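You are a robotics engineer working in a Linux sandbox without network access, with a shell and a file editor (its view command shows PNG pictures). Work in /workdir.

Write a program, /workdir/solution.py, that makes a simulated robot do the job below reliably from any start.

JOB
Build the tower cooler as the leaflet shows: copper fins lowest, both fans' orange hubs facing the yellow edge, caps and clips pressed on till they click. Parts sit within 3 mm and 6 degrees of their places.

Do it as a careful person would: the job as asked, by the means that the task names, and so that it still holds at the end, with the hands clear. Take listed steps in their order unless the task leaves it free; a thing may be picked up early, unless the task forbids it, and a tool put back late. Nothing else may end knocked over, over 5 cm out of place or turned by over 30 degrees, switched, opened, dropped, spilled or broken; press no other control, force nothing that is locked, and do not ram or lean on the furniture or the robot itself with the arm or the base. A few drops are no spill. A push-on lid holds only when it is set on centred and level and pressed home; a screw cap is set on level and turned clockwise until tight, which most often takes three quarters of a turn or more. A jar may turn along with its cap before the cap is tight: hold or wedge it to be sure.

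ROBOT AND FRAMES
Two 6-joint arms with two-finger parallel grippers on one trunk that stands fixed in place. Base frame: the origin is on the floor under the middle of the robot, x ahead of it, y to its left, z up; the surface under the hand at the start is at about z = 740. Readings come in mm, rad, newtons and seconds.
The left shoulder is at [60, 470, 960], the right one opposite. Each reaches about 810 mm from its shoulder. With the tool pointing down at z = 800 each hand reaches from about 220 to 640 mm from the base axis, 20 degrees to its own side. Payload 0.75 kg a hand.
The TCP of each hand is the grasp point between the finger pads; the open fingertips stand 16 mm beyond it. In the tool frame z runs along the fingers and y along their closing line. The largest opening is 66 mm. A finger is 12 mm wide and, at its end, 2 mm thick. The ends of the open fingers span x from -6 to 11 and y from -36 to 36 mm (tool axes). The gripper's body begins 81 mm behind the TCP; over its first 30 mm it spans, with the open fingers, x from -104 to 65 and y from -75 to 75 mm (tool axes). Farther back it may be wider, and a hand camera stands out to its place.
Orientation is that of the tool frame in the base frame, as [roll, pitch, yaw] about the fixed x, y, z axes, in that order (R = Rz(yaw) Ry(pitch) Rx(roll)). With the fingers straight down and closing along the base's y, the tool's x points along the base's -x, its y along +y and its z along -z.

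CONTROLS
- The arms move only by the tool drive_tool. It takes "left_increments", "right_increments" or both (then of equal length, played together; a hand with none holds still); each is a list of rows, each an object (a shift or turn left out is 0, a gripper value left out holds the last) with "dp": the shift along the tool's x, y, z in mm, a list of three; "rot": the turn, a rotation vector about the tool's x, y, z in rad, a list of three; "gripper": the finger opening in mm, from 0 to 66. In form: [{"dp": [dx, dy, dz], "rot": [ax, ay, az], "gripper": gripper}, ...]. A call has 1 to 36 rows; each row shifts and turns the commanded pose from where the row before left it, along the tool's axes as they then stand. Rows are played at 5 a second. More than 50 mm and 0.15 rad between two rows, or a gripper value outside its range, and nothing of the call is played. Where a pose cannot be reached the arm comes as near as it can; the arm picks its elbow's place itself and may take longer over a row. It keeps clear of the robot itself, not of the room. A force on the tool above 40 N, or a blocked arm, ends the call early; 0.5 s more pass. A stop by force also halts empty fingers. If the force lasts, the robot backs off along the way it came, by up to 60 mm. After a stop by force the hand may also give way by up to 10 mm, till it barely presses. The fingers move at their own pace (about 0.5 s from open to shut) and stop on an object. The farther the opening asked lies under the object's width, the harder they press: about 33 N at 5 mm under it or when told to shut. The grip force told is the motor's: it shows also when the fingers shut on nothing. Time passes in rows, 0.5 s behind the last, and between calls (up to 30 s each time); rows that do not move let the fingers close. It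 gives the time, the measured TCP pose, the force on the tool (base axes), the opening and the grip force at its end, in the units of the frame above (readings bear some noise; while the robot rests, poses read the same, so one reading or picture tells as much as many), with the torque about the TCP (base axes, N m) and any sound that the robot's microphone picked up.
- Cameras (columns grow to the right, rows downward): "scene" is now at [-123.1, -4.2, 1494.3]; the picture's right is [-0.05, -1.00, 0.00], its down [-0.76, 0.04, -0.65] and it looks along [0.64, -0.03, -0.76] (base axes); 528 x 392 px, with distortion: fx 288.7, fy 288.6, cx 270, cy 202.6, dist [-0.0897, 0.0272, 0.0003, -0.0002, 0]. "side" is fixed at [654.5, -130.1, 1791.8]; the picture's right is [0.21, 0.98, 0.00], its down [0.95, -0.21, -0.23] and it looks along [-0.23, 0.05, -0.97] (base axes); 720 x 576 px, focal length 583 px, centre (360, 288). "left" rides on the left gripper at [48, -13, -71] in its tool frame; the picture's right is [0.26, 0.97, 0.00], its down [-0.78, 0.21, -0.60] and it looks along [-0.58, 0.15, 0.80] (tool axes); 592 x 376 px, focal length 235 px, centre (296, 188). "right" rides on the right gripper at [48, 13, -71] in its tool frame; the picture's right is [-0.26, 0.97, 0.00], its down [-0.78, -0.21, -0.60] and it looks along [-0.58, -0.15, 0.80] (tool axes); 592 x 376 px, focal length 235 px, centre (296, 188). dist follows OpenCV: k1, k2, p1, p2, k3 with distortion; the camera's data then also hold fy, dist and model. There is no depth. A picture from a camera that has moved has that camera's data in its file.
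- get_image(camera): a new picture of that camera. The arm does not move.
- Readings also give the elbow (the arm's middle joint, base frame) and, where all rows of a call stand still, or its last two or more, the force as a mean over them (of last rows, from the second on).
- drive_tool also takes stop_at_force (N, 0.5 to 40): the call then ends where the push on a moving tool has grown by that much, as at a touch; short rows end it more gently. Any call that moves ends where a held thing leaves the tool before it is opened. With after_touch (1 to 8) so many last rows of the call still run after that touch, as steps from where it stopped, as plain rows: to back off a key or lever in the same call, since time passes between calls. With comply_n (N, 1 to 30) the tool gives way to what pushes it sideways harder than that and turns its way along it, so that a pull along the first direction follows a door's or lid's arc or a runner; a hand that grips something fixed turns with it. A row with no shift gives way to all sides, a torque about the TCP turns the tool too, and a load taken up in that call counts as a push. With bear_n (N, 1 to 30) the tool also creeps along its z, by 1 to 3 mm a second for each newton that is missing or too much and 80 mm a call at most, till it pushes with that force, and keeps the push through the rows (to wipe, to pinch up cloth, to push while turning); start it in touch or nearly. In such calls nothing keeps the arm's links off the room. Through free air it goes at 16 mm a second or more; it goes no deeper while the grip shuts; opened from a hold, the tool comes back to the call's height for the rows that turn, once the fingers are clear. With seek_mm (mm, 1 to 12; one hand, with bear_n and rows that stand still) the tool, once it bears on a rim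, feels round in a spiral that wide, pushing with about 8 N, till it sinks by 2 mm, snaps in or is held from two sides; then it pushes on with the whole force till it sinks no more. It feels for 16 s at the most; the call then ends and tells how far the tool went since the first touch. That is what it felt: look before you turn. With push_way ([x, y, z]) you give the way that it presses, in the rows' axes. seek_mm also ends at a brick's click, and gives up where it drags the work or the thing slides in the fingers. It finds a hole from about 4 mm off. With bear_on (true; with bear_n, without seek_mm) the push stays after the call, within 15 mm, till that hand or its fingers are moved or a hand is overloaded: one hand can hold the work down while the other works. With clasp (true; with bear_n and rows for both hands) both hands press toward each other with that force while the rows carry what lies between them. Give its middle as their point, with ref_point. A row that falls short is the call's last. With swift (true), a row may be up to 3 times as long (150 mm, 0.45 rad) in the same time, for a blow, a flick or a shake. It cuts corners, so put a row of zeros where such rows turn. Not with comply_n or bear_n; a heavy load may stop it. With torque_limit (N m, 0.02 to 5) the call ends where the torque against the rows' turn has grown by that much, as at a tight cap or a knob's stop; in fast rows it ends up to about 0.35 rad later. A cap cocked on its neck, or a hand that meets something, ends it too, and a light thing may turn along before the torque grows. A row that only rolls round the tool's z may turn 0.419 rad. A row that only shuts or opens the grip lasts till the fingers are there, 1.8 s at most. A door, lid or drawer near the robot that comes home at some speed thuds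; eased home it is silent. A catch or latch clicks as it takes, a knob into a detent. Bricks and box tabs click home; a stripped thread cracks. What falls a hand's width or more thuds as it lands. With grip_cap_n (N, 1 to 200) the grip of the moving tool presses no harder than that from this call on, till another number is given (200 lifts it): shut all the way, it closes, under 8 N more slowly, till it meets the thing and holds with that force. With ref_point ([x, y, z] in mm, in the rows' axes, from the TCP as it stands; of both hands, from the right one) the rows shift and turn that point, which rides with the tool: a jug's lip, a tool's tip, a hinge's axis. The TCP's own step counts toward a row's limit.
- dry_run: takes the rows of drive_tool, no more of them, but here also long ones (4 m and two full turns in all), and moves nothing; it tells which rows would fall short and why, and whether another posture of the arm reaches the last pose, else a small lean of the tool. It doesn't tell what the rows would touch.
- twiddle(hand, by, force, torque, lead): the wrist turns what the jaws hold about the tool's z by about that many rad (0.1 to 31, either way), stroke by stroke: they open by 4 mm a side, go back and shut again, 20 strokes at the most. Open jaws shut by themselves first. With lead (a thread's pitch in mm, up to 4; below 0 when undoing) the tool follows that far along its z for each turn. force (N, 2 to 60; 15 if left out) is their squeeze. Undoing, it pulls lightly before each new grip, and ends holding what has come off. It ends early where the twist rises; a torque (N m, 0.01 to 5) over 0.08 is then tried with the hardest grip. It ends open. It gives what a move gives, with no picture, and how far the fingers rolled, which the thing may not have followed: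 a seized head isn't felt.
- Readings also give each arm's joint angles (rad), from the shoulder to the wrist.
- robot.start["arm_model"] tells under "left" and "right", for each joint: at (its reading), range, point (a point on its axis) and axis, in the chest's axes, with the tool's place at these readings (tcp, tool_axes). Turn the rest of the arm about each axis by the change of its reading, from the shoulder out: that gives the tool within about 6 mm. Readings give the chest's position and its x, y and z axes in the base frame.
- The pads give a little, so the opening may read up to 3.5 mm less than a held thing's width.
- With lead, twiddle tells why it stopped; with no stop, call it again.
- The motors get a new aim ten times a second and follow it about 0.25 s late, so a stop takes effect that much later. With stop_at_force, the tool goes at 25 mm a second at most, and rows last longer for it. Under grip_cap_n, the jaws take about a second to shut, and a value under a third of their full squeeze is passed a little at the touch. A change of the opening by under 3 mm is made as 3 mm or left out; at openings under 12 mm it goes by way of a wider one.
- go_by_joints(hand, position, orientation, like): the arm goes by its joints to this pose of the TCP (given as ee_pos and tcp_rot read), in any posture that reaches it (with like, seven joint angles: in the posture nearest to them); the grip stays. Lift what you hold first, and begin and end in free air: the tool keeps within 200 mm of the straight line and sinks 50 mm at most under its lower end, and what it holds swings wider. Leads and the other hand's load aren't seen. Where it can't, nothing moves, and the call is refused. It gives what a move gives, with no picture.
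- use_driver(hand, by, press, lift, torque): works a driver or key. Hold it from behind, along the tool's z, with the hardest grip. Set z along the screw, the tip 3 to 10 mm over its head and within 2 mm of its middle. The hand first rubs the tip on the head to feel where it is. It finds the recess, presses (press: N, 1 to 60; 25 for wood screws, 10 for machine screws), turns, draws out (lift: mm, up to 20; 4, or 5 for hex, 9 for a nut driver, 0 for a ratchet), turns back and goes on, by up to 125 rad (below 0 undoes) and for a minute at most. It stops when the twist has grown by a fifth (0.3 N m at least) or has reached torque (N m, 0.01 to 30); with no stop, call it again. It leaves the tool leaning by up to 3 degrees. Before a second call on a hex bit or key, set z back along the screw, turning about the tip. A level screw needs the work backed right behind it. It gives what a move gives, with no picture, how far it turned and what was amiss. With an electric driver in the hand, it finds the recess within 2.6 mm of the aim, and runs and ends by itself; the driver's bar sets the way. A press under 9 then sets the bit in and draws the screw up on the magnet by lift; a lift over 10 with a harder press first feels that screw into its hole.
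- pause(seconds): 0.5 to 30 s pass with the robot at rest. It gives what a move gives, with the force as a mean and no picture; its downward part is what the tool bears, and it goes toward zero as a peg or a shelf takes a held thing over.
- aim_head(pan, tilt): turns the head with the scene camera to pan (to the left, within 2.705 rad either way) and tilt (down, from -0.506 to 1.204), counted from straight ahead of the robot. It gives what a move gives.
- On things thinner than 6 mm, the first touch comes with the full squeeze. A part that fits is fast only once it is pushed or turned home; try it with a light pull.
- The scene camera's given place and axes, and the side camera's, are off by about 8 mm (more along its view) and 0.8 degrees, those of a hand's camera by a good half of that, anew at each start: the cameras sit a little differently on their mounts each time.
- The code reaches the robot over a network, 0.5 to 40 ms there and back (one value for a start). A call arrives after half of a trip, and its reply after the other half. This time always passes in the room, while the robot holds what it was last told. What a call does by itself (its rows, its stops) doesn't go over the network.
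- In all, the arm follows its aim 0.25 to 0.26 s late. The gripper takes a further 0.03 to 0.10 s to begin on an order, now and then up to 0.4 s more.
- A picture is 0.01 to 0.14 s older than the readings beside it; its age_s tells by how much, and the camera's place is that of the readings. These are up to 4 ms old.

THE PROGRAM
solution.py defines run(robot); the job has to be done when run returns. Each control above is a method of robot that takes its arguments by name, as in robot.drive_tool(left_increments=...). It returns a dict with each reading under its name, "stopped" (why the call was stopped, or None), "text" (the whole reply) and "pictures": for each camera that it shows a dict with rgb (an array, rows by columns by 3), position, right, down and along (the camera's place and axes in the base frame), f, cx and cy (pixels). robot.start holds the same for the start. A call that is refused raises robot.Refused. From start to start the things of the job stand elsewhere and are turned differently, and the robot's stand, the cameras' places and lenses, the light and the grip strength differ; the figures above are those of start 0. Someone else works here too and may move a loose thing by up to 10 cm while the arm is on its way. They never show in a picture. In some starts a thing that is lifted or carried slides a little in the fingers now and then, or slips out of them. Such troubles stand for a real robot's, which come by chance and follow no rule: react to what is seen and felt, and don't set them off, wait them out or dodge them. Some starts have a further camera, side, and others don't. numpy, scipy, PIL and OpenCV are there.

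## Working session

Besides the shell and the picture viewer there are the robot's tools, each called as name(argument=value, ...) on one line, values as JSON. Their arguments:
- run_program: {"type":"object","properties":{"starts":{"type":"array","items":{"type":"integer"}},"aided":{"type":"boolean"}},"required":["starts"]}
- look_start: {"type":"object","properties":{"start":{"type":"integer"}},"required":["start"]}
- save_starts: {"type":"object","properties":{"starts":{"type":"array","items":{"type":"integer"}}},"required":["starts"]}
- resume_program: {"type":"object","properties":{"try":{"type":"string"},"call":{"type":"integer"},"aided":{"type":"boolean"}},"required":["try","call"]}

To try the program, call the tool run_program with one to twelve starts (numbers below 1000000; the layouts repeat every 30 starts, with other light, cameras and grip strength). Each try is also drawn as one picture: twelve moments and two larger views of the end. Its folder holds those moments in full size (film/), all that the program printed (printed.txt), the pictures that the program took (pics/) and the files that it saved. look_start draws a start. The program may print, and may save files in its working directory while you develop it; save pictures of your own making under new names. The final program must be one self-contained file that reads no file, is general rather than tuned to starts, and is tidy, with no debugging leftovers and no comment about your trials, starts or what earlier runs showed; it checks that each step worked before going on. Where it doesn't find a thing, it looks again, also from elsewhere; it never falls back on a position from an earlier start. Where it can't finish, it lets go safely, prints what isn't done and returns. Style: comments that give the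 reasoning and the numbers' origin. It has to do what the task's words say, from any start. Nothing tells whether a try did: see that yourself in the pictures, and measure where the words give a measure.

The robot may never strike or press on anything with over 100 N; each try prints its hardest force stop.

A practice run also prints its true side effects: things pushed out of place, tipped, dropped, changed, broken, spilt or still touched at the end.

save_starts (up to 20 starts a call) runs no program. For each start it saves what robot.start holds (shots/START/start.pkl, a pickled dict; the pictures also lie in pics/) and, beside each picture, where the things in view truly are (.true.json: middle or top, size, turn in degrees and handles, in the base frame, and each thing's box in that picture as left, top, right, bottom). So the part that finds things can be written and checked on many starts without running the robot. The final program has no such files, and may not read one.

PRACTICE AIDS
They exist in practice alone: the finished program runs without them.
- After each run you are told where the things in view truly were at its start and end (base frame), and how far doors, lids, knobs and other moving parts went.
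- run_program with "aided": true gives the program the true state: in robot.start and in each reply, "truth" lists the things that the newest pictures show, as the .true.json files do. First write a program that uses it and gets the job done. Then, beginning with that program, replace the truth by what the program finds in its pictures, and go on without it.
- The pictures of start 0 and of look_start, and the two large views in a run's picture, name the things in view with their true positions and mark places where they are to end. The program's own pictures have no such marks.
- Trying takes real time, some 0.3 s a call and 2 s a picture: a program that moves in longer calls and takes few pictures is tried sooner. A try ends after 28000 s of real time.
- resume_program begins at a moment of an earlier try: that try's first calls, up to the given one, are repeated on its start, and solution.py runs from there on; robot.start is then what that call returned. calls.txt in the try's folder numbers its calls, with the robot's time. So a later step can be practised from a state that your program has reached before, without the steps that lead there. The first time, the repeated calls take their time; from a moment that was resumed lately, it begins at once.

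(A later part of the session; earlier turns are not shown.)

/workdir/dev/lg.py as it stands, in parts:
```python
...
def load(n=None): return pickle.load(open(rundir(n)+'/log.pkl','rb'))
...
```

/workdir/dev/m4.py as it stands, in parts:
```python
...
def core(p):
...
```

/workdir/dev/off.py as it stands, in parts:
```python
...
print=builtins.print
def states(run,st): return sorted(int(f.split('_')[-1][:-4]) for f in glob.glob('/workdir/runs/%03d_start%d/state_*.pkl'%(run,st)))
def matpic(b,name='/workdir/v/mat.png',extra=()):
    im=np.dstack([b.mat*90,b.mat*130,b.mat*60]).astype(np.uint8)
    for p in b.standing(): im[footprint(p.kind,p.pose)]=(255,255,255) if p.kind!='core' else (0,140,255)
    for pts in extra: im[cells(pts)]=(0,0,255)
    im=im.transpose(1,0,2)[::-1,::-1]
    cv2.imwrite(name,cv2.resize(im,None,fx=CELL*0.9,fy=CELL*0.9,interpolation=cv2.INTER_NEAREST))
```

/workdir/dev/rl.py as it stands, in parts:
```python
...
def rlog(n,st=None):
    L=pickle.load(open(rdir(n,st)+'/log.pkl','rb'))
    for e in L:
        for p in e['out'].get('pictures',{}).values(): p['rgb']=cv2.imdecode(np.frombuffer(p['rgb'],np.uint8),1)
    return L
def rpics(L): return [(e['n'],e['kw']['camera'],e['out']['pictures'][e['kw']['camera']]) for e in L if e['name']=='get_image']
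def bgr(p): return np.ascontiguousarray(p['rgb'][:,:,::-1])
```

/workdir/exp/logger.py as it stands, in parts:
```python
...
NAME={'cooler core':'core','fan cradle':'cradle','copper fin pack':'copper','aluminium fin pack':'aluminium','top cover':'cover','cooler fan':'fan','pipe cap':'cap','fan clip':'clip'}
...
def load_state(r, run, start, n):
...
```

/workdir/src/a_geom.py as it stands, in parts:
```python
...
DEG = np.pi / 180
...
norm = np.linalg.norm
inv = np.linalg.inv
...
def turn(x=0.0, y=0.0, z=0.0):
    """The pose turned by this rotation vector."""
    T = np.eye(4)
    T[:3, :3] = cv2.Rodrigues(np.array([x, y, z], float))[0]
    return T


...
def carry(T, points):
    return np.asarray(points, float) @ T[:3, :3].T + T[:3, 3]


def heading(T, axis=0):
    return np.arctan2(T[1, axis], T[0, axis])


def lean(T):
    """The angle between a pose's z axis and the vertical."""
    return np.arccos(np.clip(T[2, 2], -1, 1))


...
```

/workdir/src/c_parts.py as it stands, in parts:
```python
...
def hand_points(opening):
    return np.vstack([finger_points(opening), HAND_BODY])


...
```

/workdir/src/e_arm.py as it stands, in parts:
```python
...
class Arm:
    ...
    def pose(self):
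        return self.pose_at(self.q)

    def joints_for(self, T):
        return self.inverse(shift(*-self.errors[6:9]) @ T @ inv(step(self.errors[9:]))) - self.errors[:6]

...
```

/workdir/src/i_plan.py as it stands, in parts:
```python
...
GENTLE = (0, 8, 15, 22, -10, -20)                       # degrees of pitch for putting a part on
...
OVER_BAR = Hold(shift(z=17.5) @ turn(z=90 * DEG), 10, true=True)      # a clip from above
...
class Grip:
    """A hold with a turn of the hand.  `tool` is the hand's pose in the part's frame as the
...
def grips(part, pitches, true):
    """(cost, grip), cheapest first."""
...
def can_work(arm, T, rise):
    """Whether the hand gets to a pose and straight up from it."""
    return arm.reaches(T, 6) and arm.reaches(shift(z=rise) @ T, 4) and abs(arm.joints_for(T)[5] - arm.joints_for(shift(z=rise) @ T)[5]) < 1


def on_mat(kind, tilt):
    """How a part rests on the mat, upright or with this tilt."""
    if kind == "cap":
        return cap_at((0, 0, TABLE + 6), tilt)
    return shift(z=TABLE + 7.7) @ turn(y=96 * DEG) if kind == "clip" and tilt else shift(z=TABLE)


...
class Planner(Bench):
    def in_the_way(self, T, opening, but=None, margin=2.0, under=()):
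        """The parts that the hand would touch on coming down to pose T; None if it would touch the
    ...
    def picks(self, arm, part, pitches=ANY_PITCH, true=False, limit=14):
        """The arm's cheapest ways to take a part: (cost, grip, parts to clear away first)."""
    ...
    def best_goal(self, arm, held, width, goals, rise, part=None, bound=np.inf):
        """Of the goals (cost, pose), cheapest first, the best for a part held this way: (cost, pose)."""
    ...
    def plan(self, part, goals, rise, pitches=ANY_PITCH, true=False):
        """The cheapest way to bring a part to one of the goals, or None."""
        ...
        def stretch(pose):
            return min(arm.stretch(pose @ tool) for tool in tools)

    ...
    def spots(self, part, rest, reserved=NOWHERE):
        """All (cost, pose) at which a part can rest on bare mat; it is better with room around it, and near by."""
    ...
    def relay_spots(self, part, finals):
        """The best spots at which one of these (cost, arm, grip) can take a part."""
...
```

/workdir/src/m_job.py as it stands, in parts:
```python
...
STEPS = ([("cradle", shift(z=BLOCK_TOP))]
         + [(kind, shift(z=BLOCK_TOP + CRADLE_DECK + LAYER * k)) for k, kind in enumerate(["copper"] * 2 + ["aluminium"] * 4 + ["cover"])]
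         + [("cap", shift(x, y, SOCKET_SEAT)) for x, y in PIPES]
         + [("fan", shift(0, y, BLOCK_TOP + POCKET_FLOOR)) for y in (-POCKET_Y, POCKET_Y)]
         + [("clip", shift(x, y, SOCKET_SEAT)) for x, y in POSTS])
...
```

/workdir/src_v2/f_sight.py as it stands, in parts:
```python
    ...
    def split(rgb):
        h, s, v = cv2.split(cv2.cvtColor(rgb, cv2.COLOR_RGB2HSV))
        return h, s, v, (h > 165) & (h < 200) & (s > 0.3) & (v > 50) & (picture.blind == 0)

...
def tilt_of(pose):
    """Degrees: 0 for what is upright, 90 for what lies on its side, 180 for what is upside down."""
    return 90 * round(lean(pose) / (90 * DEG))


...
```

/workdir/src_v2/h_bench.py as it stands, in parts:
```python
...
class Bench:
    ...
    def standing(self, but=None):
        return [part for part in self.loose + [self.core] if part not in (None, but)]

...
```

```bash
cd /workdir && cat src/m_job.py src/z_run.py; cat dev/off.py dev/rl.py dev/rel.py dev/around.py | cut -c1-220
```

```text
# ======================================================================================
# The job.  These are the leaflet's steps, each with its seat on the core.
# ======================================================================================
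STEPS = ([("cradle", shift(z=BLOCK_TOP))]
         + [(kind, shift(z=BLOCK_TOP + CRADLE_DECK + LAYER * k)) for k, kind in enumerate(["copper"] * 2 + ["aluminium"] * 4 + ["cover"])]
         + [("cap", shift(x, y, SOCKET_SEAT)) for x, y in PIPES]
         + [("fan", shift(0, y, BLOCK_TOP + POCKET_FLOOR)) for y in (-POCKET_Y, POCKET_Y)]
         + [("clip", shift(x, y, SOCKET_SEAT)) for x, y in POSTS])


class Builder(Fitter):
    def fit_part(self, kind, seat):
        """Fetch a part, put it on, and check it.  Only then does it count as part of the tower."""
        turns = {"fan": (0,), "cap": range(0, 360, 15)}.get(kind, (0, 180))     # those that make no difference
        arm, goal = self.fetch(kind, [(0, self.core.pose @ seat @ turn(z=a * DEG)) for a in turns], ROD_TOP - seat[2, 3] + 22)
        part, seat, felt = arm.load, inv(self.core.pose) @ goal, True
        try:
            {"cap": self.snap_on, "clip": self.snap_on, "fan": self.slot}.get(kind, self.thread)(arm, seat)
        except Trouble:
            if arm.holds_on() or norm((arm.pose @ arm.grasp - self.core.pose @ seat)[:2, 3]) > 40:
                raise
            felt = False        # it slipped out over the tower, and may have fallen into place
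        part.pose = self.core.pose @ seat
        self.lost.append(part)
        self.let_go(arm, 8)
        pose = part.pose if kind in ("cap", "clip") and arm.clicked else self.over_seat(arm, kind, seat)
        if pose is None:
            if self.find_again(part, everywhere=not felt):
                return self.lost.remove(part)
            if not felt:
                raise Failure("a %s has been dropped and cannot be found" % kind)
        elif norm((pose - self.core.pose @ seat)[:3, 3]) > (4.5 if kind == "fan" or not felt else 7):
            part.pose, part.flat = pose, False
            self.loose.append(part)
            return self.lost.remove(part)
        self.lost.remove(part)
        self.add_to_tower(kind, seat)
        if kind in ("cap", "clip"):
            for _ in range(3):
                if not arm.clicked:
                    self.press_home(arm, kind, seat)
                if arm.clicked or self.tug(arm, seat) or arm.clicked:
                    return
            print("A %s is on its rod but does not click." % kind)

    def withdraw(self):
        """After trouble: note what has slipped away, and draw empty hands back."""
        for arm in self.arms:
            part, arm.load = arm.load, None
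            if part is not None:
                arm.set_grip(0)
                if arm.holds_on():
                    arm.load = part
                    continue
                part.pose = arm.pose @ arm.grasp
                self.lost.append(part)
            elif arm.grip == 0 and arm.opening > 1:
                arm.set_grip(min(WIDEST, arm.opening + 10))
            if norm((arm.pose - self.other(arm).pose)[:3, 3]) < 150:
                arm.move(arm.drawn_in(arm.pose @ shift(z=-60)), pace=15)
            elif arm.lowest(arm.pose) < CRUISE - 10:
                arm.move(arm.raised(arm.pose), pace=15)

    def unload(self):
        """Set down what is still in hand, as nearly upright as the grip allows, and if possible not
        where a lost part may have got to."""
        unsure = sum((footprint(part.kind, part.pose, 100) for part in self.lost), NOWHERE)
        for arm in self.arms:
            for reserved in (unsure, NOWHERE):
                for tilt in (0, 10, 90, 100, 180):
                    if arm.load is not None:
                        spots = self.handy_spots(arm.load, on_mat(arm.load.kind, tilt), reserved, arm)
                        _, goal = self.best_goal(arm, arm.grasp, arm.hold.width, spots, 25)
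                        if goal is not None:
                            self.put(arm, goal)
            if arm.load is not None:
                raise Failure("there is no room to set the %s down" % arm.load.kind)

    def recover(self):
        """Get back to a state in which the hands are empty and all parts' places are known."""
        self.withdraw()
        self.unload()
        for part in sorted(self.lost, key=lambda part: part is not self.core):
            if not self.find_again(part):
                raise Failure("a %s cannot be found" % part.kind)
            self.lost.remove(part)
            self.sited &= part is not self.core

    def build(self):
        self.survey()
        for number, (kind, seat) in enumerate(STEPS):
            self.do_step(number, kind, seat)

    def do_step(self, number, kind, seat):
        for attempt in range(12):
            try:
                if attempt or self.lost:
                    self.recover()
                if not self.sited:
                    self.site_core()
                if len(self.built) == number:
                    self.fit_part(kind, seat)
                if len(self.built) > number:
                    return
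            except Trouble as trouble:
                print("Once more, as %s." % trouble)
        raise Failure("the %s could not be put on" % kind)

    def stand_back(self):
        self.withdraw()
        self.unload()
        for arm in self.arms:
            arm.park()


def run(robot):
    builder = Builder(robot)
    for action in (builder.build, builder.stand_back):
        try:
            action()
        except (Failure, Trouble, robot.Refused) as failure:
            print("Stopped, as %s." % failure)
    left = [kind for kind, _ in STEPS[len(builder.built):]]
    print("Not put on: %s." % ", ".join(left) if left else "The cooler is built.")
"""offline helpers: from off import *"""
import sys,os,glob,time,pickle,traceback,builtins
os.chdir('/tmp')
for f in sorted(glob.glob('/workdir/src/[a-y]_*.py'))+['/workdir/exp/logger.py']: exec(compile(open(f).read(),f,'exec'))
print=builtins.print
def states(run,st): return sorted(int(f.split('_')[-1][:-4]) for f in glob.glob('/workdir/runs/%03d_start%d/state_*.pkl'%(run,st)))
def matpic(b,name='/workdir/v/mat.png',extra=()):
    im=np.dstack([b.mat*90,b.mat*130,b.mat*60]).astype(np.uint8)
    for p in b.standing(): im[footprint(p.kind,p.pose)]=(255,255,255) if p.kind!='core' else (0,140,255)
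    for pts in extra: im[cells(pts)]=(0,0,255)
    im=im.transpose(1,0,2)[::-1,::-1]
    cv2.imwrite(name,cv2.resize(im,None,fx=CELL*0.9,fy=CELL*0.9,interpolation=cv2.INTER_NEAREST))
import pickle,glob,sys,cv2,numpy as np
sys.path.insert(0,'/workdir/dev')
from mont import mont
def rdir(n,st=None):
    L=sorted(glob.glob('/workdir/runs/%03d_start%s'%(n,'*' if st is None else st))); return L[0]
def rlog(n,st=None):
    L=pickle.load(open(rdir(n,st)+'/log.pkl','rb'))
    for e in L:
        for p in e['out'].get('pictures',{}).values(): p['rgb']=cv2.imdecode(np.frombuffer(p['rgb'],np.uint8),1)
    return L
def rpics(L): return [(e['n'],e['kw']['camera'],e['out']['pictures'][e['kw']['camera']]) for e in L if e['name']=='get_image']
def bgr(p): return np.ascontiguousarray(p['rgb'][:,:,::-1])
"""rel.py run st kind from to : true pose of nearest part of kind relative to the core, per call"""
import sys; sys.path.insert(0,'/workdir/dev')
from rl import *
n,st,name,a,b=int(sys.argv[1]),int(sys.argv[2]),sys.argv[3],int(sys.argv[4]),int(sys.argv[5])
L=pickle.load(open(rdir(n,st)+'/log.pkl','rb')); core=None
for e in L:
    T=e['out'].get('truth') or []
    core=next((t for t in T if t['name']=='cooler core'),core)
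    if not a<=e['n']<=b or e['name']=='get_image' or core is None: continue
    c,s=np.cos(np.radians(core['yaw'])),np.sin(np.radians(core['yaw'])); out=[]
    h='left' if 'left_increments' in e['kw'] else 'right'
    for t in T:
        d=np.array(t['centre'])-core['centre']
        if name in t['name'] and np.hypot(*d[:2])<60: out.append('(%.1f %.1f z%.1f yaw %.1f tilt %.1f foot %.1f)'%(c*d[0]+s*d[1],-s*d[0]+c*d[1],t['centre'][2]-740,(t['yaw']-core['yaw']+90)%180-90,t['tilt'],t['foot_top_z'
    print(e['n'],h[0],'F',e['out'][h+'_force'],*out)
import sys,glob
run,st,a,b=map(int,sys.argv[1:5]); w=int(sys.argv[5]) if len(sys.argv)>5 else 150
for l in open(glob.glob('/workdir/runs/%03d_start%d/debug.txt'%(run,st))[0]):
    try: n=int(l[:4])
    except: print(l[:w].rstrip()); continue
    if a<=n<=b and 'survey ' not in l: print(' '.join(l.split())[:w])
```

```bash
cd /workdir && cp -r src src_v3 && cat > dev/surv.py <<'EOF'
"""surv.py RUN [kind]: survey estimate against truth"""
import sys; sys.path.insert(0,'/workdir/dev')
from off import *
run=int(sys.argv[1]); kind=sys.argv[2] if len(sys.argv)>2 else 'clip'
for d in sorted(glob.glob('/workdir/runs/%03d_start*'%run)):
    st=int(d.split('start')[-1])
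    if not os.path.exists(d+'/log.pkl'): continue
    n=states(run,st)[0]; b=load_state(None,run,st,n); L=pickle.load(open(d+'/log.pkl','rb'))
    T=[t for e in L[:n] for t in (e['out'].get('truth') or []) if NAME.get(t['name'])==kind]
    for p in b.standing():
        if p.kind!=kind: continue
        c=carry(p.pose,(0,0,12)); t=min(T[::-1],key=lambda t:round(norm(np.array(t['centre'])-c)/20))
        print(st,np.array(t['centre']),'tilt %.1f foot %.1f'%(t['tilt'],t['foot_top_z'][0] if np.ndim(t['foot_top_z']) else t['foot_top_z']),'| err',c-t['centre'],'lean %.1f pitch %.1f'%(lean(p.pose)/DEG,np.arcsin(p.pose[2,1])/DEG))
print(t)
EOF
python dev/surv.py 26 | cut -c1-400; python dev/surv.py 25 | cut -c1-150 | head -18
```

```text
10 [ 314. -103.  746.] tilt 96.0 foot 739.0 | err [ 3.24 -2.54 -0.44] lean 94.1 pitch 0.8
10 [ 314. -103.  746.] tilt 96.0 foot 739.0 | err [ 381.96 -270.86   -1.5 ] lean 94.4 pitch -0.3
11 [ 383. -374.  746.] tilt 96.0 foot 739.0 | err [141.32 128.91   7.  ] lean 91.6 pitch -0.2
11 [ 383. -374.  746.] tilt 96.0 foot 739.0 | err [ 9.57 -1.32 -0.14] lean 96.3 pitch 0.2
12 [ 628. -166.  746.] tilt 96.0 foot 739.0 | err [-3.74 -1.65 -1.39] lean 98.8 pitch -0.2
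12 [ 628. -166.  746.] tilt 96.0 foot 739.0 | err [-253.7   183.66   -0.35] lean 94.2 pitch 0.1
13 [ 335. -104.  746.] tilt 96.0 foot 739.0 | err [ 169.4  -109.33   -0.5 ] lean 91.0 pitch -0.3
13 [ 335. -104.  746.] tilt 96.0 foot 739.0 | err [ 4.29 -1.93 -1.91] lean 98.8 pitch -0.3
14 [ 365. -394.  752.] tilt 93.0 foot 739.0 | err [-24.19 331.35   0.73] lean 91.9 pitch -0.5
14 [ 365. -394.  752.] tilt 93.0 foot 739.0 | err [ 2.06  1.64 -2.26] lean 95.7 pitch -6.1
17 [ 338. -283.  749.] tilt 90.0 foot 739.0 | err [307.97 216.35  -4.82] lean 99.7 pitch 0.6
17 [ 338. -283.  749.] tilt 90.0 foot 739.0 | err [ 5.06 -0.95 -0.43] lean 90.2 pitch -4.3
2 [ 681. -242.  746.] tilt 96.0 foot 739.0 | err [-0.22  2.69 -1.17] lean 99.5 pitch -0.2
2 [ 681. -242.  746.] tilt 96.0 foot 739.0 | err [-324.77  298.35    0.61] lean 98.2 pitch -0.2
7 [648. -95. 746.] tilt 96.0 foot 739.0 | err [-1.17  1.04 -0.35] lean 100.4 pitch -0.4
7 [648. -95. 746.] tilt 96.0 foot 739.0 | err [-324.58   -1.03   -0.43] lean 92.9 pitch -0.6
9 [ 622. -241.  746.] tilt 96.0 foot 739.0 | err [-3.75 -4.95 -0.96] lean 95.4 pitch 0.3
9 [ 536. -363.  746.] tilt 96.0 foot 739.0 | err [-4.99 -4.36 -0.33] lean 96.7 pitch -0.2
{'name': 'fan clip', 'centre': [536.0, -363.0, 746.0], 'size': [12.0, 103.0, 24.0], 'yaw': -176.0, 'tilt': 96, 'foot_top_z': [739.0, 753.0]}
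0 [ 461. -392.  754.] tilt 96.0 foot 747.0 | err [163.94 283.15  -3.88] lean 88.4 pitch 5.9
0 [ 461. -392.  754.] tilt 96.0 foot 747.0 | err [ 4.27  1.94 -1.51] lean 100.3 pitch -0.4
1 [ 313. -286.  754.] tilt 96.0 foot 747.0 | err [ 221.5  -148.98   -9.66] lean 96.4 pitch 0.3
1 [ 313. -286.  754.] tilt 96.0 foot 747.0 | err [ 0.18  0.92 -0.45] lean 93.6 pitch -0.4
2 [ 681. -242.  746.] tilt 96.0 foot 739.0 | err [ 0.21  2.98 -0.66] lean 99.6 pitch -0.1
2 [ 681. -242.  746.] tilt 96.0 foot 739.0 | err [-324.46  298.46    0.45] lean 97.6 pitch 0.1
3 [ 559. -263.  746.] tilt 96.0 foot 739.0 | err [ 2.37  5.74 -0.04] lean 90.3 pitch -0.6
3 [ 559. -263.  746.] tilt 96.0 foot 739.0 | err [-253.42 -118.62    0.29] lean 94.1 pitch -0.4
4 [ 467. -199.  746.] tilt 96.0 foot 739.0 | err [-3.73 -7.42 -1.32] lean 95.0 pitch 0.6
4 [ 467. -199.  746.] tilt 96.0 foot 739.0 | err [-123.04  247.47   -1.51] lean 101.2 pitch -0.8
6 [ 349. -356.  746.] tilt 96.0 foot 739.0 | err [227.13 -34.38   0.38] lean 92.4 pitch -0.7
6 [ 349. -356.  746.] tilt 96.0 foot 739.0 | err [-0.85  1.96 -0.57] lean 93.5 pitch -0.4
7 [648. -95. 746.] tilt 96.0 foot 739.0 | err [-0.77  1.41 -0.14] lean 100.4 pitch -0.3
7 [648. -95. 746.] tilt 96.0 foot 739.0 | err [-324.1   -0.3    0.2] lean 93.1 pitch 0.1
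8 [ 381. -302.  750.] tilt 70.0 foot 738.0 | err [ 5.79 -0.61  0.96] lean 68.6 pitch 1.9
8 [ 381. -302.  750.] tilt 70.0 foot 738.0 | err [-81.16 -80.5    1.65] lean 91.2 pitch -6.5
{'name': 'fan clip', 'centre': [381.0, -302.0, 750.0], 'size': [12.0, 103.0, 24.0], 'yaw': 90.0, 'tilt': 70, 'foot_top_z': [738.0, 761.0]}
```

```bash
cd /workdir && cat > /tmp/t1.py <<'EOF'
import sys; sys.path.insert(0,'/workdir/dev')
from off import *
for st in (14,17):
    b=load_state(None,26,st,states(26,st)[-1])
    print(st,len(b.built),[(p.kind,p.pose[:3,3].round()) for p in b.loose], b.core.pose[:3,3], heading(b.core.pose)/DEG)
    for clip in b.loose:
        print('up',clip.pose[2,:3],'tilt',tilt_of(clip.pose))
        for arm in b.arms:
            print(arm.side,'true',[(round(c),round(g.pitch/DEG),len(bl)) for c,g,bl in b.picks(arm,clip,GENTLE,True)][:4],'any',[(round(c),round(g.pitch/DEG),len(bl)) for c,g,bl in b.picks(arm,clip)][:4])
        arm=b.arms[1]
        for cost,g in list(grips(clip,GENTLE,True))[:8]:
            T=clip.pose@g.tool
            print('  ',round(cost),T[:3,3],can_work(arm,T,25),arm.joints_for(T),b.in_the_way(T,g.opening,clip),carry(T,hand_points(g.opening))[:,2].min().round(1))
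EOF
python /tmp/t1.py 2>&1 | cut -c1-220 | head -60
```

```text
14 15 [('clip', array([ 327., -412.,  752.]))] [325.54 -43.73 739.96] -83.9007689085684
up [-1.   -0.01 -0.01] tilt 90
left true [] any []
right true [(5, 0, 0), (5, 0, 0), (11, 0, 0), (11, 0, 0)] any [(0, 0, 0), (5, 0, 0), (5, 0, 0), (8, 8, 0)]
   5 [ 349.46 -385.36  764.61] False [ 0.31  0.33  2.31 -0.09  0.5  -3.11] [] 749.0
   5 [ 356.37 -383.33  764.7 ] True [ 0.31  0.34  2.28 -0.1   0.51  0.05] [] 749.0
   5 [ 286.14 -403.93  763.81] False [ 0.31  0.21  2.55 -0.09  0.38 -3.1 ] [] 748.2
   5 [ 293.04 -401.9   763.9 ] True [ 0.32  0.22  2.53 -0.11  0.38  0.06] [] 748.2
   11 [ 343.71 -387.04  764.54] False [ 0.31  0.32  2.33 -0.09  0.49 -3.11] [] 749.0
   11 [ 350.61 -385.02  764.62] True [ 0.31  0.33  2.31 -0.1   0.5   0.05] [] 749.0
   11 [ 291.89 -402.24  763.88] False [ 0.31  0.22  2.53 -0.09  0.39 -3.1 ] [] 748.3
   11 [ 298.8  -400.21  763.97] True [ 0.32  0.23  2.51 -0.11  0.39  0.06] [] 748.3
17 15 [('clip', array([690., -53., 747.]))] [356.66 -15.19 739.52] -68.84877213379025
up [-0.97 -0.03 -0.24] tilt 90
left true [] any []
right true [] any []
   5 [658.03 -35.81 755.12] False [0.62 1.38 0.2  0.01 1.36 1.68] None 736.9
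   5 [654.94 -29.31 755.3 ] False [ 0.62  1.38  0.2   0.03  1.35 -1.46] None 736.9
   5 [686.39 -95.38 753.47] False [0.52 1.39 0.2  0.04 1.36 1.58] None 735.3
   5 [683.3  -88.88 753.65] False [ 0.53  1.39  0.2   0.05  1.35 -1.56] None 735.3
   11 [660.61 -41.23 754.97] False [0.61 1.38 0.2  0.02 1.36 1.67] None 736.8
   11 [657.52 -34.73 755.15] False [ 0.62  1.38  0.2   0.03  1.35 -1.47] None 736.8
   11 [683.81 -89.97 753.62] False [0.53 1.39 0.2  0.03 1.36 1.59] None 735.4
   11 [680.72 -83.47 753.8 ] False [ 0.54  1.39  0.2   0.05  1.35 -1.55] None 735.4
```

```bash
cd /workdir && cat > /tmp/t1.py <<'EOF'
import sys; sys.path.insert(0,'/workdir/dev')
from off import *
b=load_state(None,26,14,states(26,14)[-1]); kind,seat=STEPS[15]
goals=[(0,b.core.pose@seat@turn(z=a*DEG)) for a in (0,180)]; rise=30
for taker in b.arms:
    options = [(abs(pitch) + b.best_goal(taker, grip.held, OVER_BAR.width, goals, rise)[0], grip) for pitch in GENTLE for grip in (Grip(OVER_BAR, flip, pitch * DEG) for flip in (0, np.pi))]
    print(taker.side,[(round(c,1),round(g.pitch/DEG)) for c,g in options])
    for _,g in goals:
        for _,grip in options[::2]:
            T=g@inv(grip.held); print('   ',round(grip.pitch/DEG),round(taker.stretch(T)),taker.joints_for(T),can_work(taker,T,rise),b.in_the_way(T,16,None,0.3))
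EOF
python /tmp/t1.py 2>&1 | cut -c1-220 | head -60; python dev/around.py 26 14 640 900 130 | grep -v "measure\|load" | tail -22
```

```text
left [(inf, 0), (inf, 0), (inf, 8), (inf, 8), (inf, 15), (inf, 15), (inf, 22), (inf, 22), (inf, -10), (inf, -10), (inf, -20), (inf, -20)]
    0 624 [-1.11  1.18  0.2  -0.01  1.74 -1.18] False []
    8 614 [-1.16  1.18  0.2   0.13  1.7  -1.2 ] False []
    15 606 [-1.2   1.18  0.2   0.25  1.66 -1.23] False []
    22 599 [-1.24  1.04  0.51  0.37  1.48 -1.31] False []
    -10 638 [-1.05  1.19  0.2  -0.17  1.8  -1.16] False []
    -20 651 [-1.    1.21  0.2  -0.33  1.86 -1.15] False []
    0 622 [-1.12  1.18  0.2  -0.01  1.74  1.96] False []
    8 632 [-1.07  1.18  0.2  -0.14  1.79  1.97] False []
    15 642 [-1.04  1.19  0.2  -0.26  1.83  1.98] False []
    22 651 [-1.    1.21  0.2  -0.37  1.87  1.99] False []
    -10 610 [-1.18  1.18  0.2   0.16  1.69  1.92] False []
    -20 599 [-1.24  1.05  0.49  0.33  1.5   1.83] False []
right [(np.float64(1.9), 0), (np.float64(1.9), 0), (np.float64(10.5), 8), (np.float64(10.5), 8), (np.float64(18.2), 15), (np.float64(18.2), 15), (np.float64(26.0), 22), (np.float64(26.0), 22), (np.float64(11.7), -10), (n
    0 494 [ 0.98  0.53  1.43 -0.07  1.19  0.87] True []
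    8 476 [ 1.03  0.47  1.53 -0.2   1.07  0.97] True []
    15 460 [ 1.08  0.43  1.61 -0.33  0.97  1.1 ] True []
    22 444 [ 1.13  0.4   1.69 -0.49  0.89  1.25] True []
    -10 518 [0.93 0.62 1.29 0.06 1.37 0.78] True []
    -20 541 [0.88 0.72 1.13 0.17 1.56 0.72] True []
    0 490 [ 0.99  0.52  1.45 -0.06  1.18 -2.27] True []
    8 509 [ 0.95  0.58  1.34  0.04  1.32 -2.35] True []
    15 525 [ 0.91  0.65  1.24  0.12  1.45 -2.39] True []
    22 541 [ 0.87  0.72  1.13  0.2   1.59 -2.42] True []
    -10 467 [ 1.05  0.45  1.58 -0.22  1.03 -2.13] True []
    -20 445 [ 1.12  0.4   1.69 -0.44  0.9  -1.93] True []
645 built 15 cpu 89
```

```bash
cd /workdir && cat > /tmp/t1.py <<'EOF'
import sys; sys.path.insert(0,'/workdir/dev')
from off import *
b=load_state(None,26,14,states(26,14)[-1]); clip=b.loose[0]
finals=[(c,b.arms[0],g) for c,g in grips(clip,GENTLE[:1],True) if not g.skew][:10]
G=b.relay_spots(clip,finals); print(len(G),[ (round(c),p[:2,3].round().tolist(),round(heading(p,1)/DEG)) for c,p in G[:300:25]])
print(b.plan(clip,G,25))
S=b.spots(clip,on_mat('clip',90)); print(len(S))
matpic(b,extra=[np.array([p[:3,3] for c,p in G])] if G else [])
EOF
python /tmp/t1.py 2>&1 | cut -c1-620 | head -60; grep -v "^ *[0-9]*    " runs/026_start14/debug.txt | tail -32 | cut -c1-120
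```

```text
300 [(60, [460.0, 0.0], 170), (112, [550.0, 90.0], -90), (117, [570.0, 170.0], -110), (122, [580.0, 140.0], -70), (126, [580.0, 210.0], -90), (129, [600.0, 200.0], -130), (131, [590.0, 200.0], -130), (133, [600.0, 220.0], -70), (134, [500.0, 260.0], 170), (135, [550.0, 240.0], 110), (136, [600.0, 230.0], -90), (138, [610.0, 220.0], -110)]
None
19231
 158 the left arm stopped in row 7 (left hand): the held thing left the tool
 162 route 113 -> 65 [('l', array([324., -39.]))]
 177 route 61 -> 51 []
 202   STEP 1 copper
 227   STEP 2 copper
 249   STEP 3 aluminium
 272   STEP 4 aluminium
 304   STEP 5 aluminium
 328   STEP 6 aluminium
 357   STEP 7 cover
 381   STEP 8 cap
 406   STEP 9 cap
 429   STEP 10 cap
 451   STEP 11 cap
 477   STEP 12 fan
 513   STEP 13 fan
 588   STEP 14 clip
 630   STEP 15 clip
 639 Once more, as no way to bring the clip within reach.
 639 Once more, as no way to bring the clip within reach.
 639 Once more, as no way to bring the clip within reach.
 639 Once more, as no way to bring the clip within reach.
 639 Once more, as no way to bring the clip within reach.
 639 Once more, as no way to bring the clip within reach.
 639 Once more, as no way to bring the clip within reach.
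 639 Once more, as no way to bring the clip within reach.
 639 Once more, as no way to bring the clip within reach.
 639 Once more, as no way to bring the clip within reach.
 639 Once more, as no way to bring the clip within reach.
 639 Once more, as no way to bring the clip within reach.
 639 FAIL the clip could not be put on
 645 built 15 cpu 89
```

View /workdir/v/mat.png

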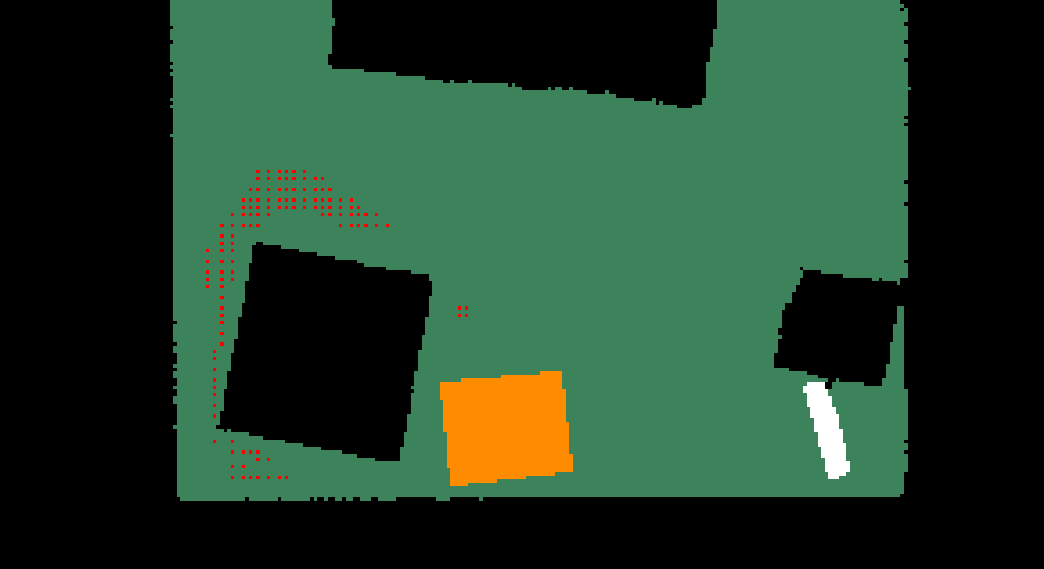

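```bash
cd /workdir && for s in 9 11 12 2; do echo "== $s"; awk '/STEP 14/{f=1} f' runs/026_start$s/debug.txt | grep -i "load clip\|sees\|took\|pick clip\|push\|Once\|sinks" | sed 's/  */ /g' | cut -c1-95 | head -34; done
```

```text
== 9
 539 pick clip right pitch 0 skew 0 miss [-0.09 1.15 -0.77] width 8.8 9.3 33.1
 541 load clip 0.79 93 [-0.37 0.04 0.31 0.21 0.55 -0.03]
 543 load clip 0.77 94 [-0.13 0.02 0.15 0.17 0.18 0.14]
 546 sees 0.92 164 [ 2.6 -0.04 1.39 -0.23 -1.79 -2.23]
 548 sees 0.88 164 [ 0.54 0.69 0.96 -0.27 -0.62 -0.08]
 552 took [ 0.24 -1.22 -0.91 0.06 0.09 0.1 ] 8.8
 556 load clip 0.93 128 [-0.08 -0.02 0.54 0.16 0.03 0.45]
 558 load clip 0.92 125 [ 0.1 -0.11 0. 0.09 -0.15 -0.11]
 564 sinks to 5.0: 7.2 [-1.31 -1.06 0.52 -0.15 0.12] False
 567 push 6 [ 1.4 0.03 -0.22] [-0.6, 0.1, 9.5] 8.8 False
 568 push 9 [ 1.31 0.04 -0.32] [0.9, -0.1, 13.2] 8.8 False
 569 push 12 [ 1.32 0.14 -0.42] [0.1, -0.9, 13.5] 8.8 False
 570 push 14 [ 0.92 0.54 -1.12] [1.0, -1.3, 14.2] 8.8 True
 581 pick clip right pitch 0 skew 0 miss [-1.05 0.43 -1.1 ] width 8.8 9.3 33.3
 583 load clip 0.8 87 [-0.07 0.23 0.2 0.69 -0.02 0.93]
 586 load clip 0.83 87 [-0.14 0.02 0.13 0.04 0.11 0.31]
 589 sees 0.93 158 [ 1.32 -0.17 -0.98 -0.64 -1.36 -0.7 ]
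 591 sees 0.91 152 [-0.03 0.51 0.88 -0.04 -0.87 0. ]
 595 took [-0.2 -0.87 0.66 -0.06 0.29 0.26] 8.8
 599 load clip 0.91 132 [ 0. -0.07 0.25 0.07 -0.11 0.59]
 601 load clip 0.89 127 [-0.17 0.35 0.49 0.62 0.37 -0.13]
 608 sinks to 5.0: 4.8 [-1.42 0.15 -0. -0.1 -0.21] False
 610 push 6 [ 1.03 0.82 -0.25] [2.9, -6.1, 9.2] 8.8 False
 611 push 9 [ 1.04 0.92 -0.25] [2.0, -0.2, 9.1] 8.8 False
 612 push 12 [ 1.05 1.02 -0.34] [0.5, -0.5, 12.4] 8.8 False
 613 push 14 [ 1.05 0.62 -1.34] [3.1, -5.3, 15.1] 8.8 True
== 11
 565 pick clip right pitch 0 skew 0 miss [ 0.66 -0.41 0.53] width 9.0 9.3 27.7
 567 load clip 0.73 90 [ 0.36 -0.41 -0.55 0.7 -0.33 0.22]
 569 load clip 0.72 90 [-1.79 -0.32 0.44 -0.51 1.26 -0.77]
 572 sees 0.87 216 [-0.13 0.69 -1.74 -0.11 -2.39 -0.95]
 574 sees 0.86 237 [ 0.03 0.28 -0.25 -0.03 0.35 0.04]
 578 took [-0.2 0.66 -0.08 -0.06 0.17 0.14] 9.0
 582 load clip 0.85 147 [ 0.07 -0.52 0.35 -0.34 0.09 -0.03]
 584 load clip 0.75 126 [ 0.11 0.25 0.24 -0.58 -0.38 -0.1 ]
 591 sinks to 5.0: 5.7 [ 0.08 -1.04 0.05 0.03 0.01] False
 593 push 6 [ 0.1 0.05 -0.67] [0.5, -1.5, 7.6] 9.0 False
 594 push 9 [ 0.21 0.05 -0.76] [-0.3, -0.5, 12.2] 9.0 False
 595 push 12 [ 0.51 0.05 -1.46] [-0.6, 0.7, 13.9] 9.0 True
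 606 Once more, as the fingers met something beside the clip.
 615 pick clip right pitch 0 skew 0 miss [-0.42 -1.92 -1.28] width 11.0 12 27.8
 617 load clip 0.75 84 [-1.52 -0.12 1.13 -0.46 -0.1 -0.15]
 619 load clip 0.77 84 [-0.07 -0.06 -0.04 -0.02 -0.16 0.15]
 632 pick clip right pitch 0 skew 0 miss [ 0.32 -0.54 -0.6 ] width 9.0 9.3 27.8
 634 load clip 0.68 100 [-0.13 0.2 -0.55 -0.24 -0.3 0.51]
 634 LOAD clip 0.79 99 [-3.45 0.81 0.6 1.2 1.14 4.07]
 636 load clip 0.72 98 [-0.44 0.21 0.18 -0.44 -0.53 0.78]
 639 sees 0.8 242 [ 1.71 -0.12 -2.09 -0.05 3.22 -2.72]
 641 sees 0.81 257 [ 0.98 -0.56 0.47 -0.22 -2.99 0.23]
 645 took [ 0.35 -0.11 0.42 0.08 0.09 -0.4 ] 9.0
 649 load clip 0.95 147 [-0.04 -0.74 0.18 0.01 -0.35 -0.01]
 651 load clip 0.87 145 [ 0.2 -0.22 0.44 -0.15 0.08 -0.23]
 658 sinks to 5.0: 7.6 [-0.52 -0.24 0.02 -0.09 0.08] False
 660 push 6 [0.43 0.16 0.11] [1.5, -2.6, 10.9] 9.0 False
 661 push 9 [0.43 0.25 0.13] [0.7, -2.2, 13.1] 9.0 False
 662 push 12 [ 0.43 0.14 -0.85] [1.0, -3.5, 15.7] 9.0 True
== 12
 679 pick clip right pitch 0 skew 0 miss [0.14 0.12 0.46] width 8.8 9.3 32.7
 681 load clip 0.76 87 [ 0.29 -0.57 -0.84 -0.61 -0.21 0.16]
 683 load clip 0.63 86 [-1.27 0.19 1.24 0.94 0.16 1.22]
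 686 sees 0.83 184 [-1.42 -0.71 -0.27 0.53 1.5 1.01]
 688 sees 0.81 183 [ 0.27 -0.58 -0.31 0.31 -0.72 0.01]
 692 took [ 1.59 -0.3 -0.05 -0.01 0.24 -0.08] 8.8
 696 load clip 0.96 87 [-0.09 0.46 -0.36 0.23 -0.05 0.21]
 698 load clip 0.65 89 [-0.18 0.59 -1.02 0.44 0.85 0.05]
 698 LOAD clip 0.78 89 [ 0.12 0.49 0.07 -1.31 0.01 -0.08]
 705 sinks to 5.0: 5.7 [ 0.42 0.36 -0.09 0.01 0.07] False
 707 push 6 [ 0.27 0.11 -0.25] [2.5, -3.0, 11.3] 8.8 False
 708 push 9 [ 0.27 0.01 -0.25] [1.2, -1.8, 12.1] 8.8 False
 709 push 12 [ 0.27 0.01 -0.45] [2.1, -2.4, 15.0] 8.8 False
 710 push 14 [ 0.38 -0.19 -1.35] [2.4, -4.7, 15.8] 8.8 True
 721 pick clip right pitch 29 skew 0 miss [-0.07 -0.51 0.15] width 8.8 9.3 32.7
 723 load clip 0.84 92 [-0.78 -0.31 0.38 0.31 0.39 -0.57]
 725 load clip 0.85 92 [-0.05 0.08 0.01 0.05 0.08 0.13]
 738 pick clip right pitch 0 skew 0 miss [0.29 0.32 1.69] width 8.8 9.3 32.8
 740 load clip 0.78 85 [ 0.22 0.19 -0.53 -0.2 -0.1 -0.16]
 742 load clip 0.6 83 [-0.02 -0. 0.07 -0.13 -0.05 -0.01]
 742 LOAD clip 0.7 82 [-2. 0.13 0.96 0.67 -0.51 3.73]
 745 sees 0.89 139 [ 1.75 4.33 1.03 0.68 -3.23 -2.14]
 747 sees 0.89 145 [ 0.37 3.68 2.72 0.1 -3.86 0.01]
 751 took [-0.77 -1.19 -2.76 0.13 -0.43 0.21] 0.0
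 752 Once more, as the handover missed.
 757 load clip 0.68 82 [ 0.2 -0.04 0.01 -0.21 1.08 -0.67]
 757 LOAD clip 0.82 84 [ 2.57 -0.33 -1. -0.57 0.42 -3.28]
 770 pick clip right pitch 0 skew 0 miss [-0.48 -1.41 -0.49] width 8.8 9.3 32.8
 772 load clip 0.8 86 [-0.92 -0.04 0.58 0.5 0.1 0.3 ]
 774 load clip 0.8 86 [-0.22 -0.04 0.03 0. 0.26 0.27]
 777 sees 0.96 155 [ 1.45 1.67 -1.66 0.11 -2.94 0.41]
 779 sees 0.89 150 [ 0.56 2.66 2.42 0.68 -3.56 0.19]
 783 took [-0.05 -1.03 -0.97 -0.12 -0.08 -0.01] 8.8
 787 load clip 0.76 93 [-0.47 -0.82 -1.21 -0.37 -0.06 0.04]
== 2
 623 pick clip right pitch 0 skew 0 miss [-0.9 -0.85 -0.73] width 9.0 9.3 27.6
 625 load clip 0.7 64 [-0.49 0.64 0.93 -0.39 0.55 0.05]
 628 load clip 0.63 64 [-0.58 0.01 -0.2 -0.63 -0.03 0.58]
 631 sees 0.9 179 [-0.46 0.28 3.39 2.14 -1.66 0.79]
 633 sees 0.8 195 [-0.17 -0.45 -0.85 -0.75 0.63 -0.08]
 637 took [-0.49 0.81 0.25 -0.28 0.07 -0.04] 8.9
 641 load clip 0.72 97 [-0.33 0.15 0.59 -0.08 -0.23 0.67]
 643 load clip 0.77 97 [ 0.33 0.06 -0.02 -0.37 0.32 -0.58]
 651 sinks to 5.0: 5.7 [ 0.09 -0.28 0.08 0.08 -0.01] False
 653 push 6 [-0.17 0.63 -0.15] [3.2, -3.7, 3.9] 8.9 False
 654 push 9 [ 0.03 0.53 -0.23] [4.0, -6.7, 12.4] 8.9 False
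 655 push 12 [ 0.04 0.33 -0.33] [-0.3, 0.6, 10.8] 8.9 False
 656 push 14 [ 0.14 0.33 -0.31] [2.4, -3.5, 13.0] 8.9 False
 670 push 6 [-0.69 0.8 0.67] [-1.3, 0.9, 9.1] 0.0 False
 671 push 10 [-1.2 -0. -0.23] [2.3, -4.2, 14.5] 0.0 True
 682 pick clip right pitch 15 skew 0 miss [-0.62 -0.37 -0.85] width 10.6 12 27.8
 684 load clip 0.84 252 [ 0.01 -0.03 -0.32 -0.09 -0.02 0.27]
 686 load clip 0.83 252 [ 0.07 0.01 0.07 0.15 0. -0.01]
 699 pick clip right pitch 0 skew 0 miss [ 0.33 0.89 -0.63] width 9.0 9.3 28.3
 701 load clip 0.69 84 [ 0.13 -0.54 0.48 0.54 0.48 -0.04]
 703 load clip 0.7 85 [ 0.07 -0.12 0.04 -0.15 0.04 0.28]
 706 sees 0.75 210 [ 1.96 -0.86 0.47 -2.04 0.68 -2.74]
 708 sees 0.73 206 [ 0.03 0.65 -0.17 -0.31 -0.18 -0.07]
 712 took [ 0.11 0.55 -0.26 -0.09 0.17 0.03] 9.0
 716 load clip 0.77 106 [ 0.03 0.83 -0.61 0.11 0.02 0.42]
 718 load clip 0.81 105 [-0.15 -0.25 -0.05 -0.13 -0.17 0.27]
 723 sinks to 5.0: 6.1 [ 0.14 0.13 -0.22 -0.26 0.02] False
 726 push 6 [-0.24 0.67 5.26] [-1.1, 2.4, 8.2] 8.9 False
 727 push 9 [-0.24 0.67 5.26] [-0.8, 1.4, 10.9] 8.9 False
 728 push 12 [-0.14 0.67 5.16] [-0.4, -1.7, 16.5] 8.9 False
 729 push 14 [-0.34 0.86 5.17] [-0.6, 0.2, 15.6] 8.9 False
 733 load clip 0.78 103 [-0.07 0.91 0.49 1.63 0.34 -0.01]
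 738 sinks to 5.0: 6.0 [-1.3 1.26 -0.32 -0.26 -0.14] False
 741 push 6 [ 0.06 -2.29 -1.05] [1.7, -5.9, 11.1] 8.9 False
```

```bash
cd /workdir && cat dev/mont.py | head -20; cat > /tmp/t2.py <<'EOF'
import sys; sys.path.insert(0,'/workdir/dev')
from rl import *
L=rlog(26,12); P={n:p for n,c,p in rpics(L)}
ims=[]
for n in (742,745,747,777,779,787):
    im=bgr(P[n]); cv2.putText(im,str(n),(5,20),0,0.7,(0,255,255),2); ims.append(im)
cv2.imwrite('/workdir/v/t.png',np.vstack([np.hstack(ims[:2]),np.hstack(ims[2:4]),np.hstack(ims[4:])]))
for e in L:
    if e['n'] in (742,745,777,779,783,787): print(e['n'],[(t['centre'],t['yaw'],t['tilt']) for t in e['out'].get('truth') or [] if 'clip' in t['name']])
EOF
python /tmp/t2.py
```

```text
import sys, cv2, numpy as np
def mont(files, cols, out, scale=1.0, crop=None, labels=None):
    ims=[]
    for i,f in enumerate(files):
        im=cv2.imread(f) if isinstance(f,str) else f
        if im is None: continue
        if crop: im=im[crop[1]:crop[3],crop[0]:crop[2]]
        im=cv2.resize(im,None,fx=scale,fy=scale,interpolation=cv2.INTER_CUBIC if scale>1 else cv2.INTER_AREA)
        lab=labels[i] if labels else (f if isinstance(f,str) else '')
        cv2.putText(im,str(lab)[-40:],(3,12),0,0.4,(0,255,255),1)
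        ims.append(im)
    h=max(i.shape[0] for i in ims); w=max(i.shape[1] for i in ims)
    rows=(len(ims)+cols-1)//cols
    M=np.zeros((rows*h,cols*w,3),np.uint8)
    for k,im in enumerate(ims):
        M[k//cols*h:k//cols*h+im.shape[0],k%cols*w:k%cols*w+im.shape[1]]=im
    cv2.imwrite(out,M)
if __name__=='__main__':
    out,cols,scale=sys.argv[1],int(sys.argv[2]),float(sys.argv[3])
    mont(sys.argv[4:],cols,out,scale)
742 [([439.0, 6.0, 956.0], -117.0, 46)]
745 [([438.0, 6.0, 956.0], -117.0, 46)]
777 [([437.0, 7.0, 955.0], -118.0, 44)]
779 [([437.0, 7.0, 955.0], -118.0, 44)]
783 [([437.0, 6.0, 956.0], -117.0, 44)]
787 [([436.0, 6.0, 954.0], -118.0, 43)]
```

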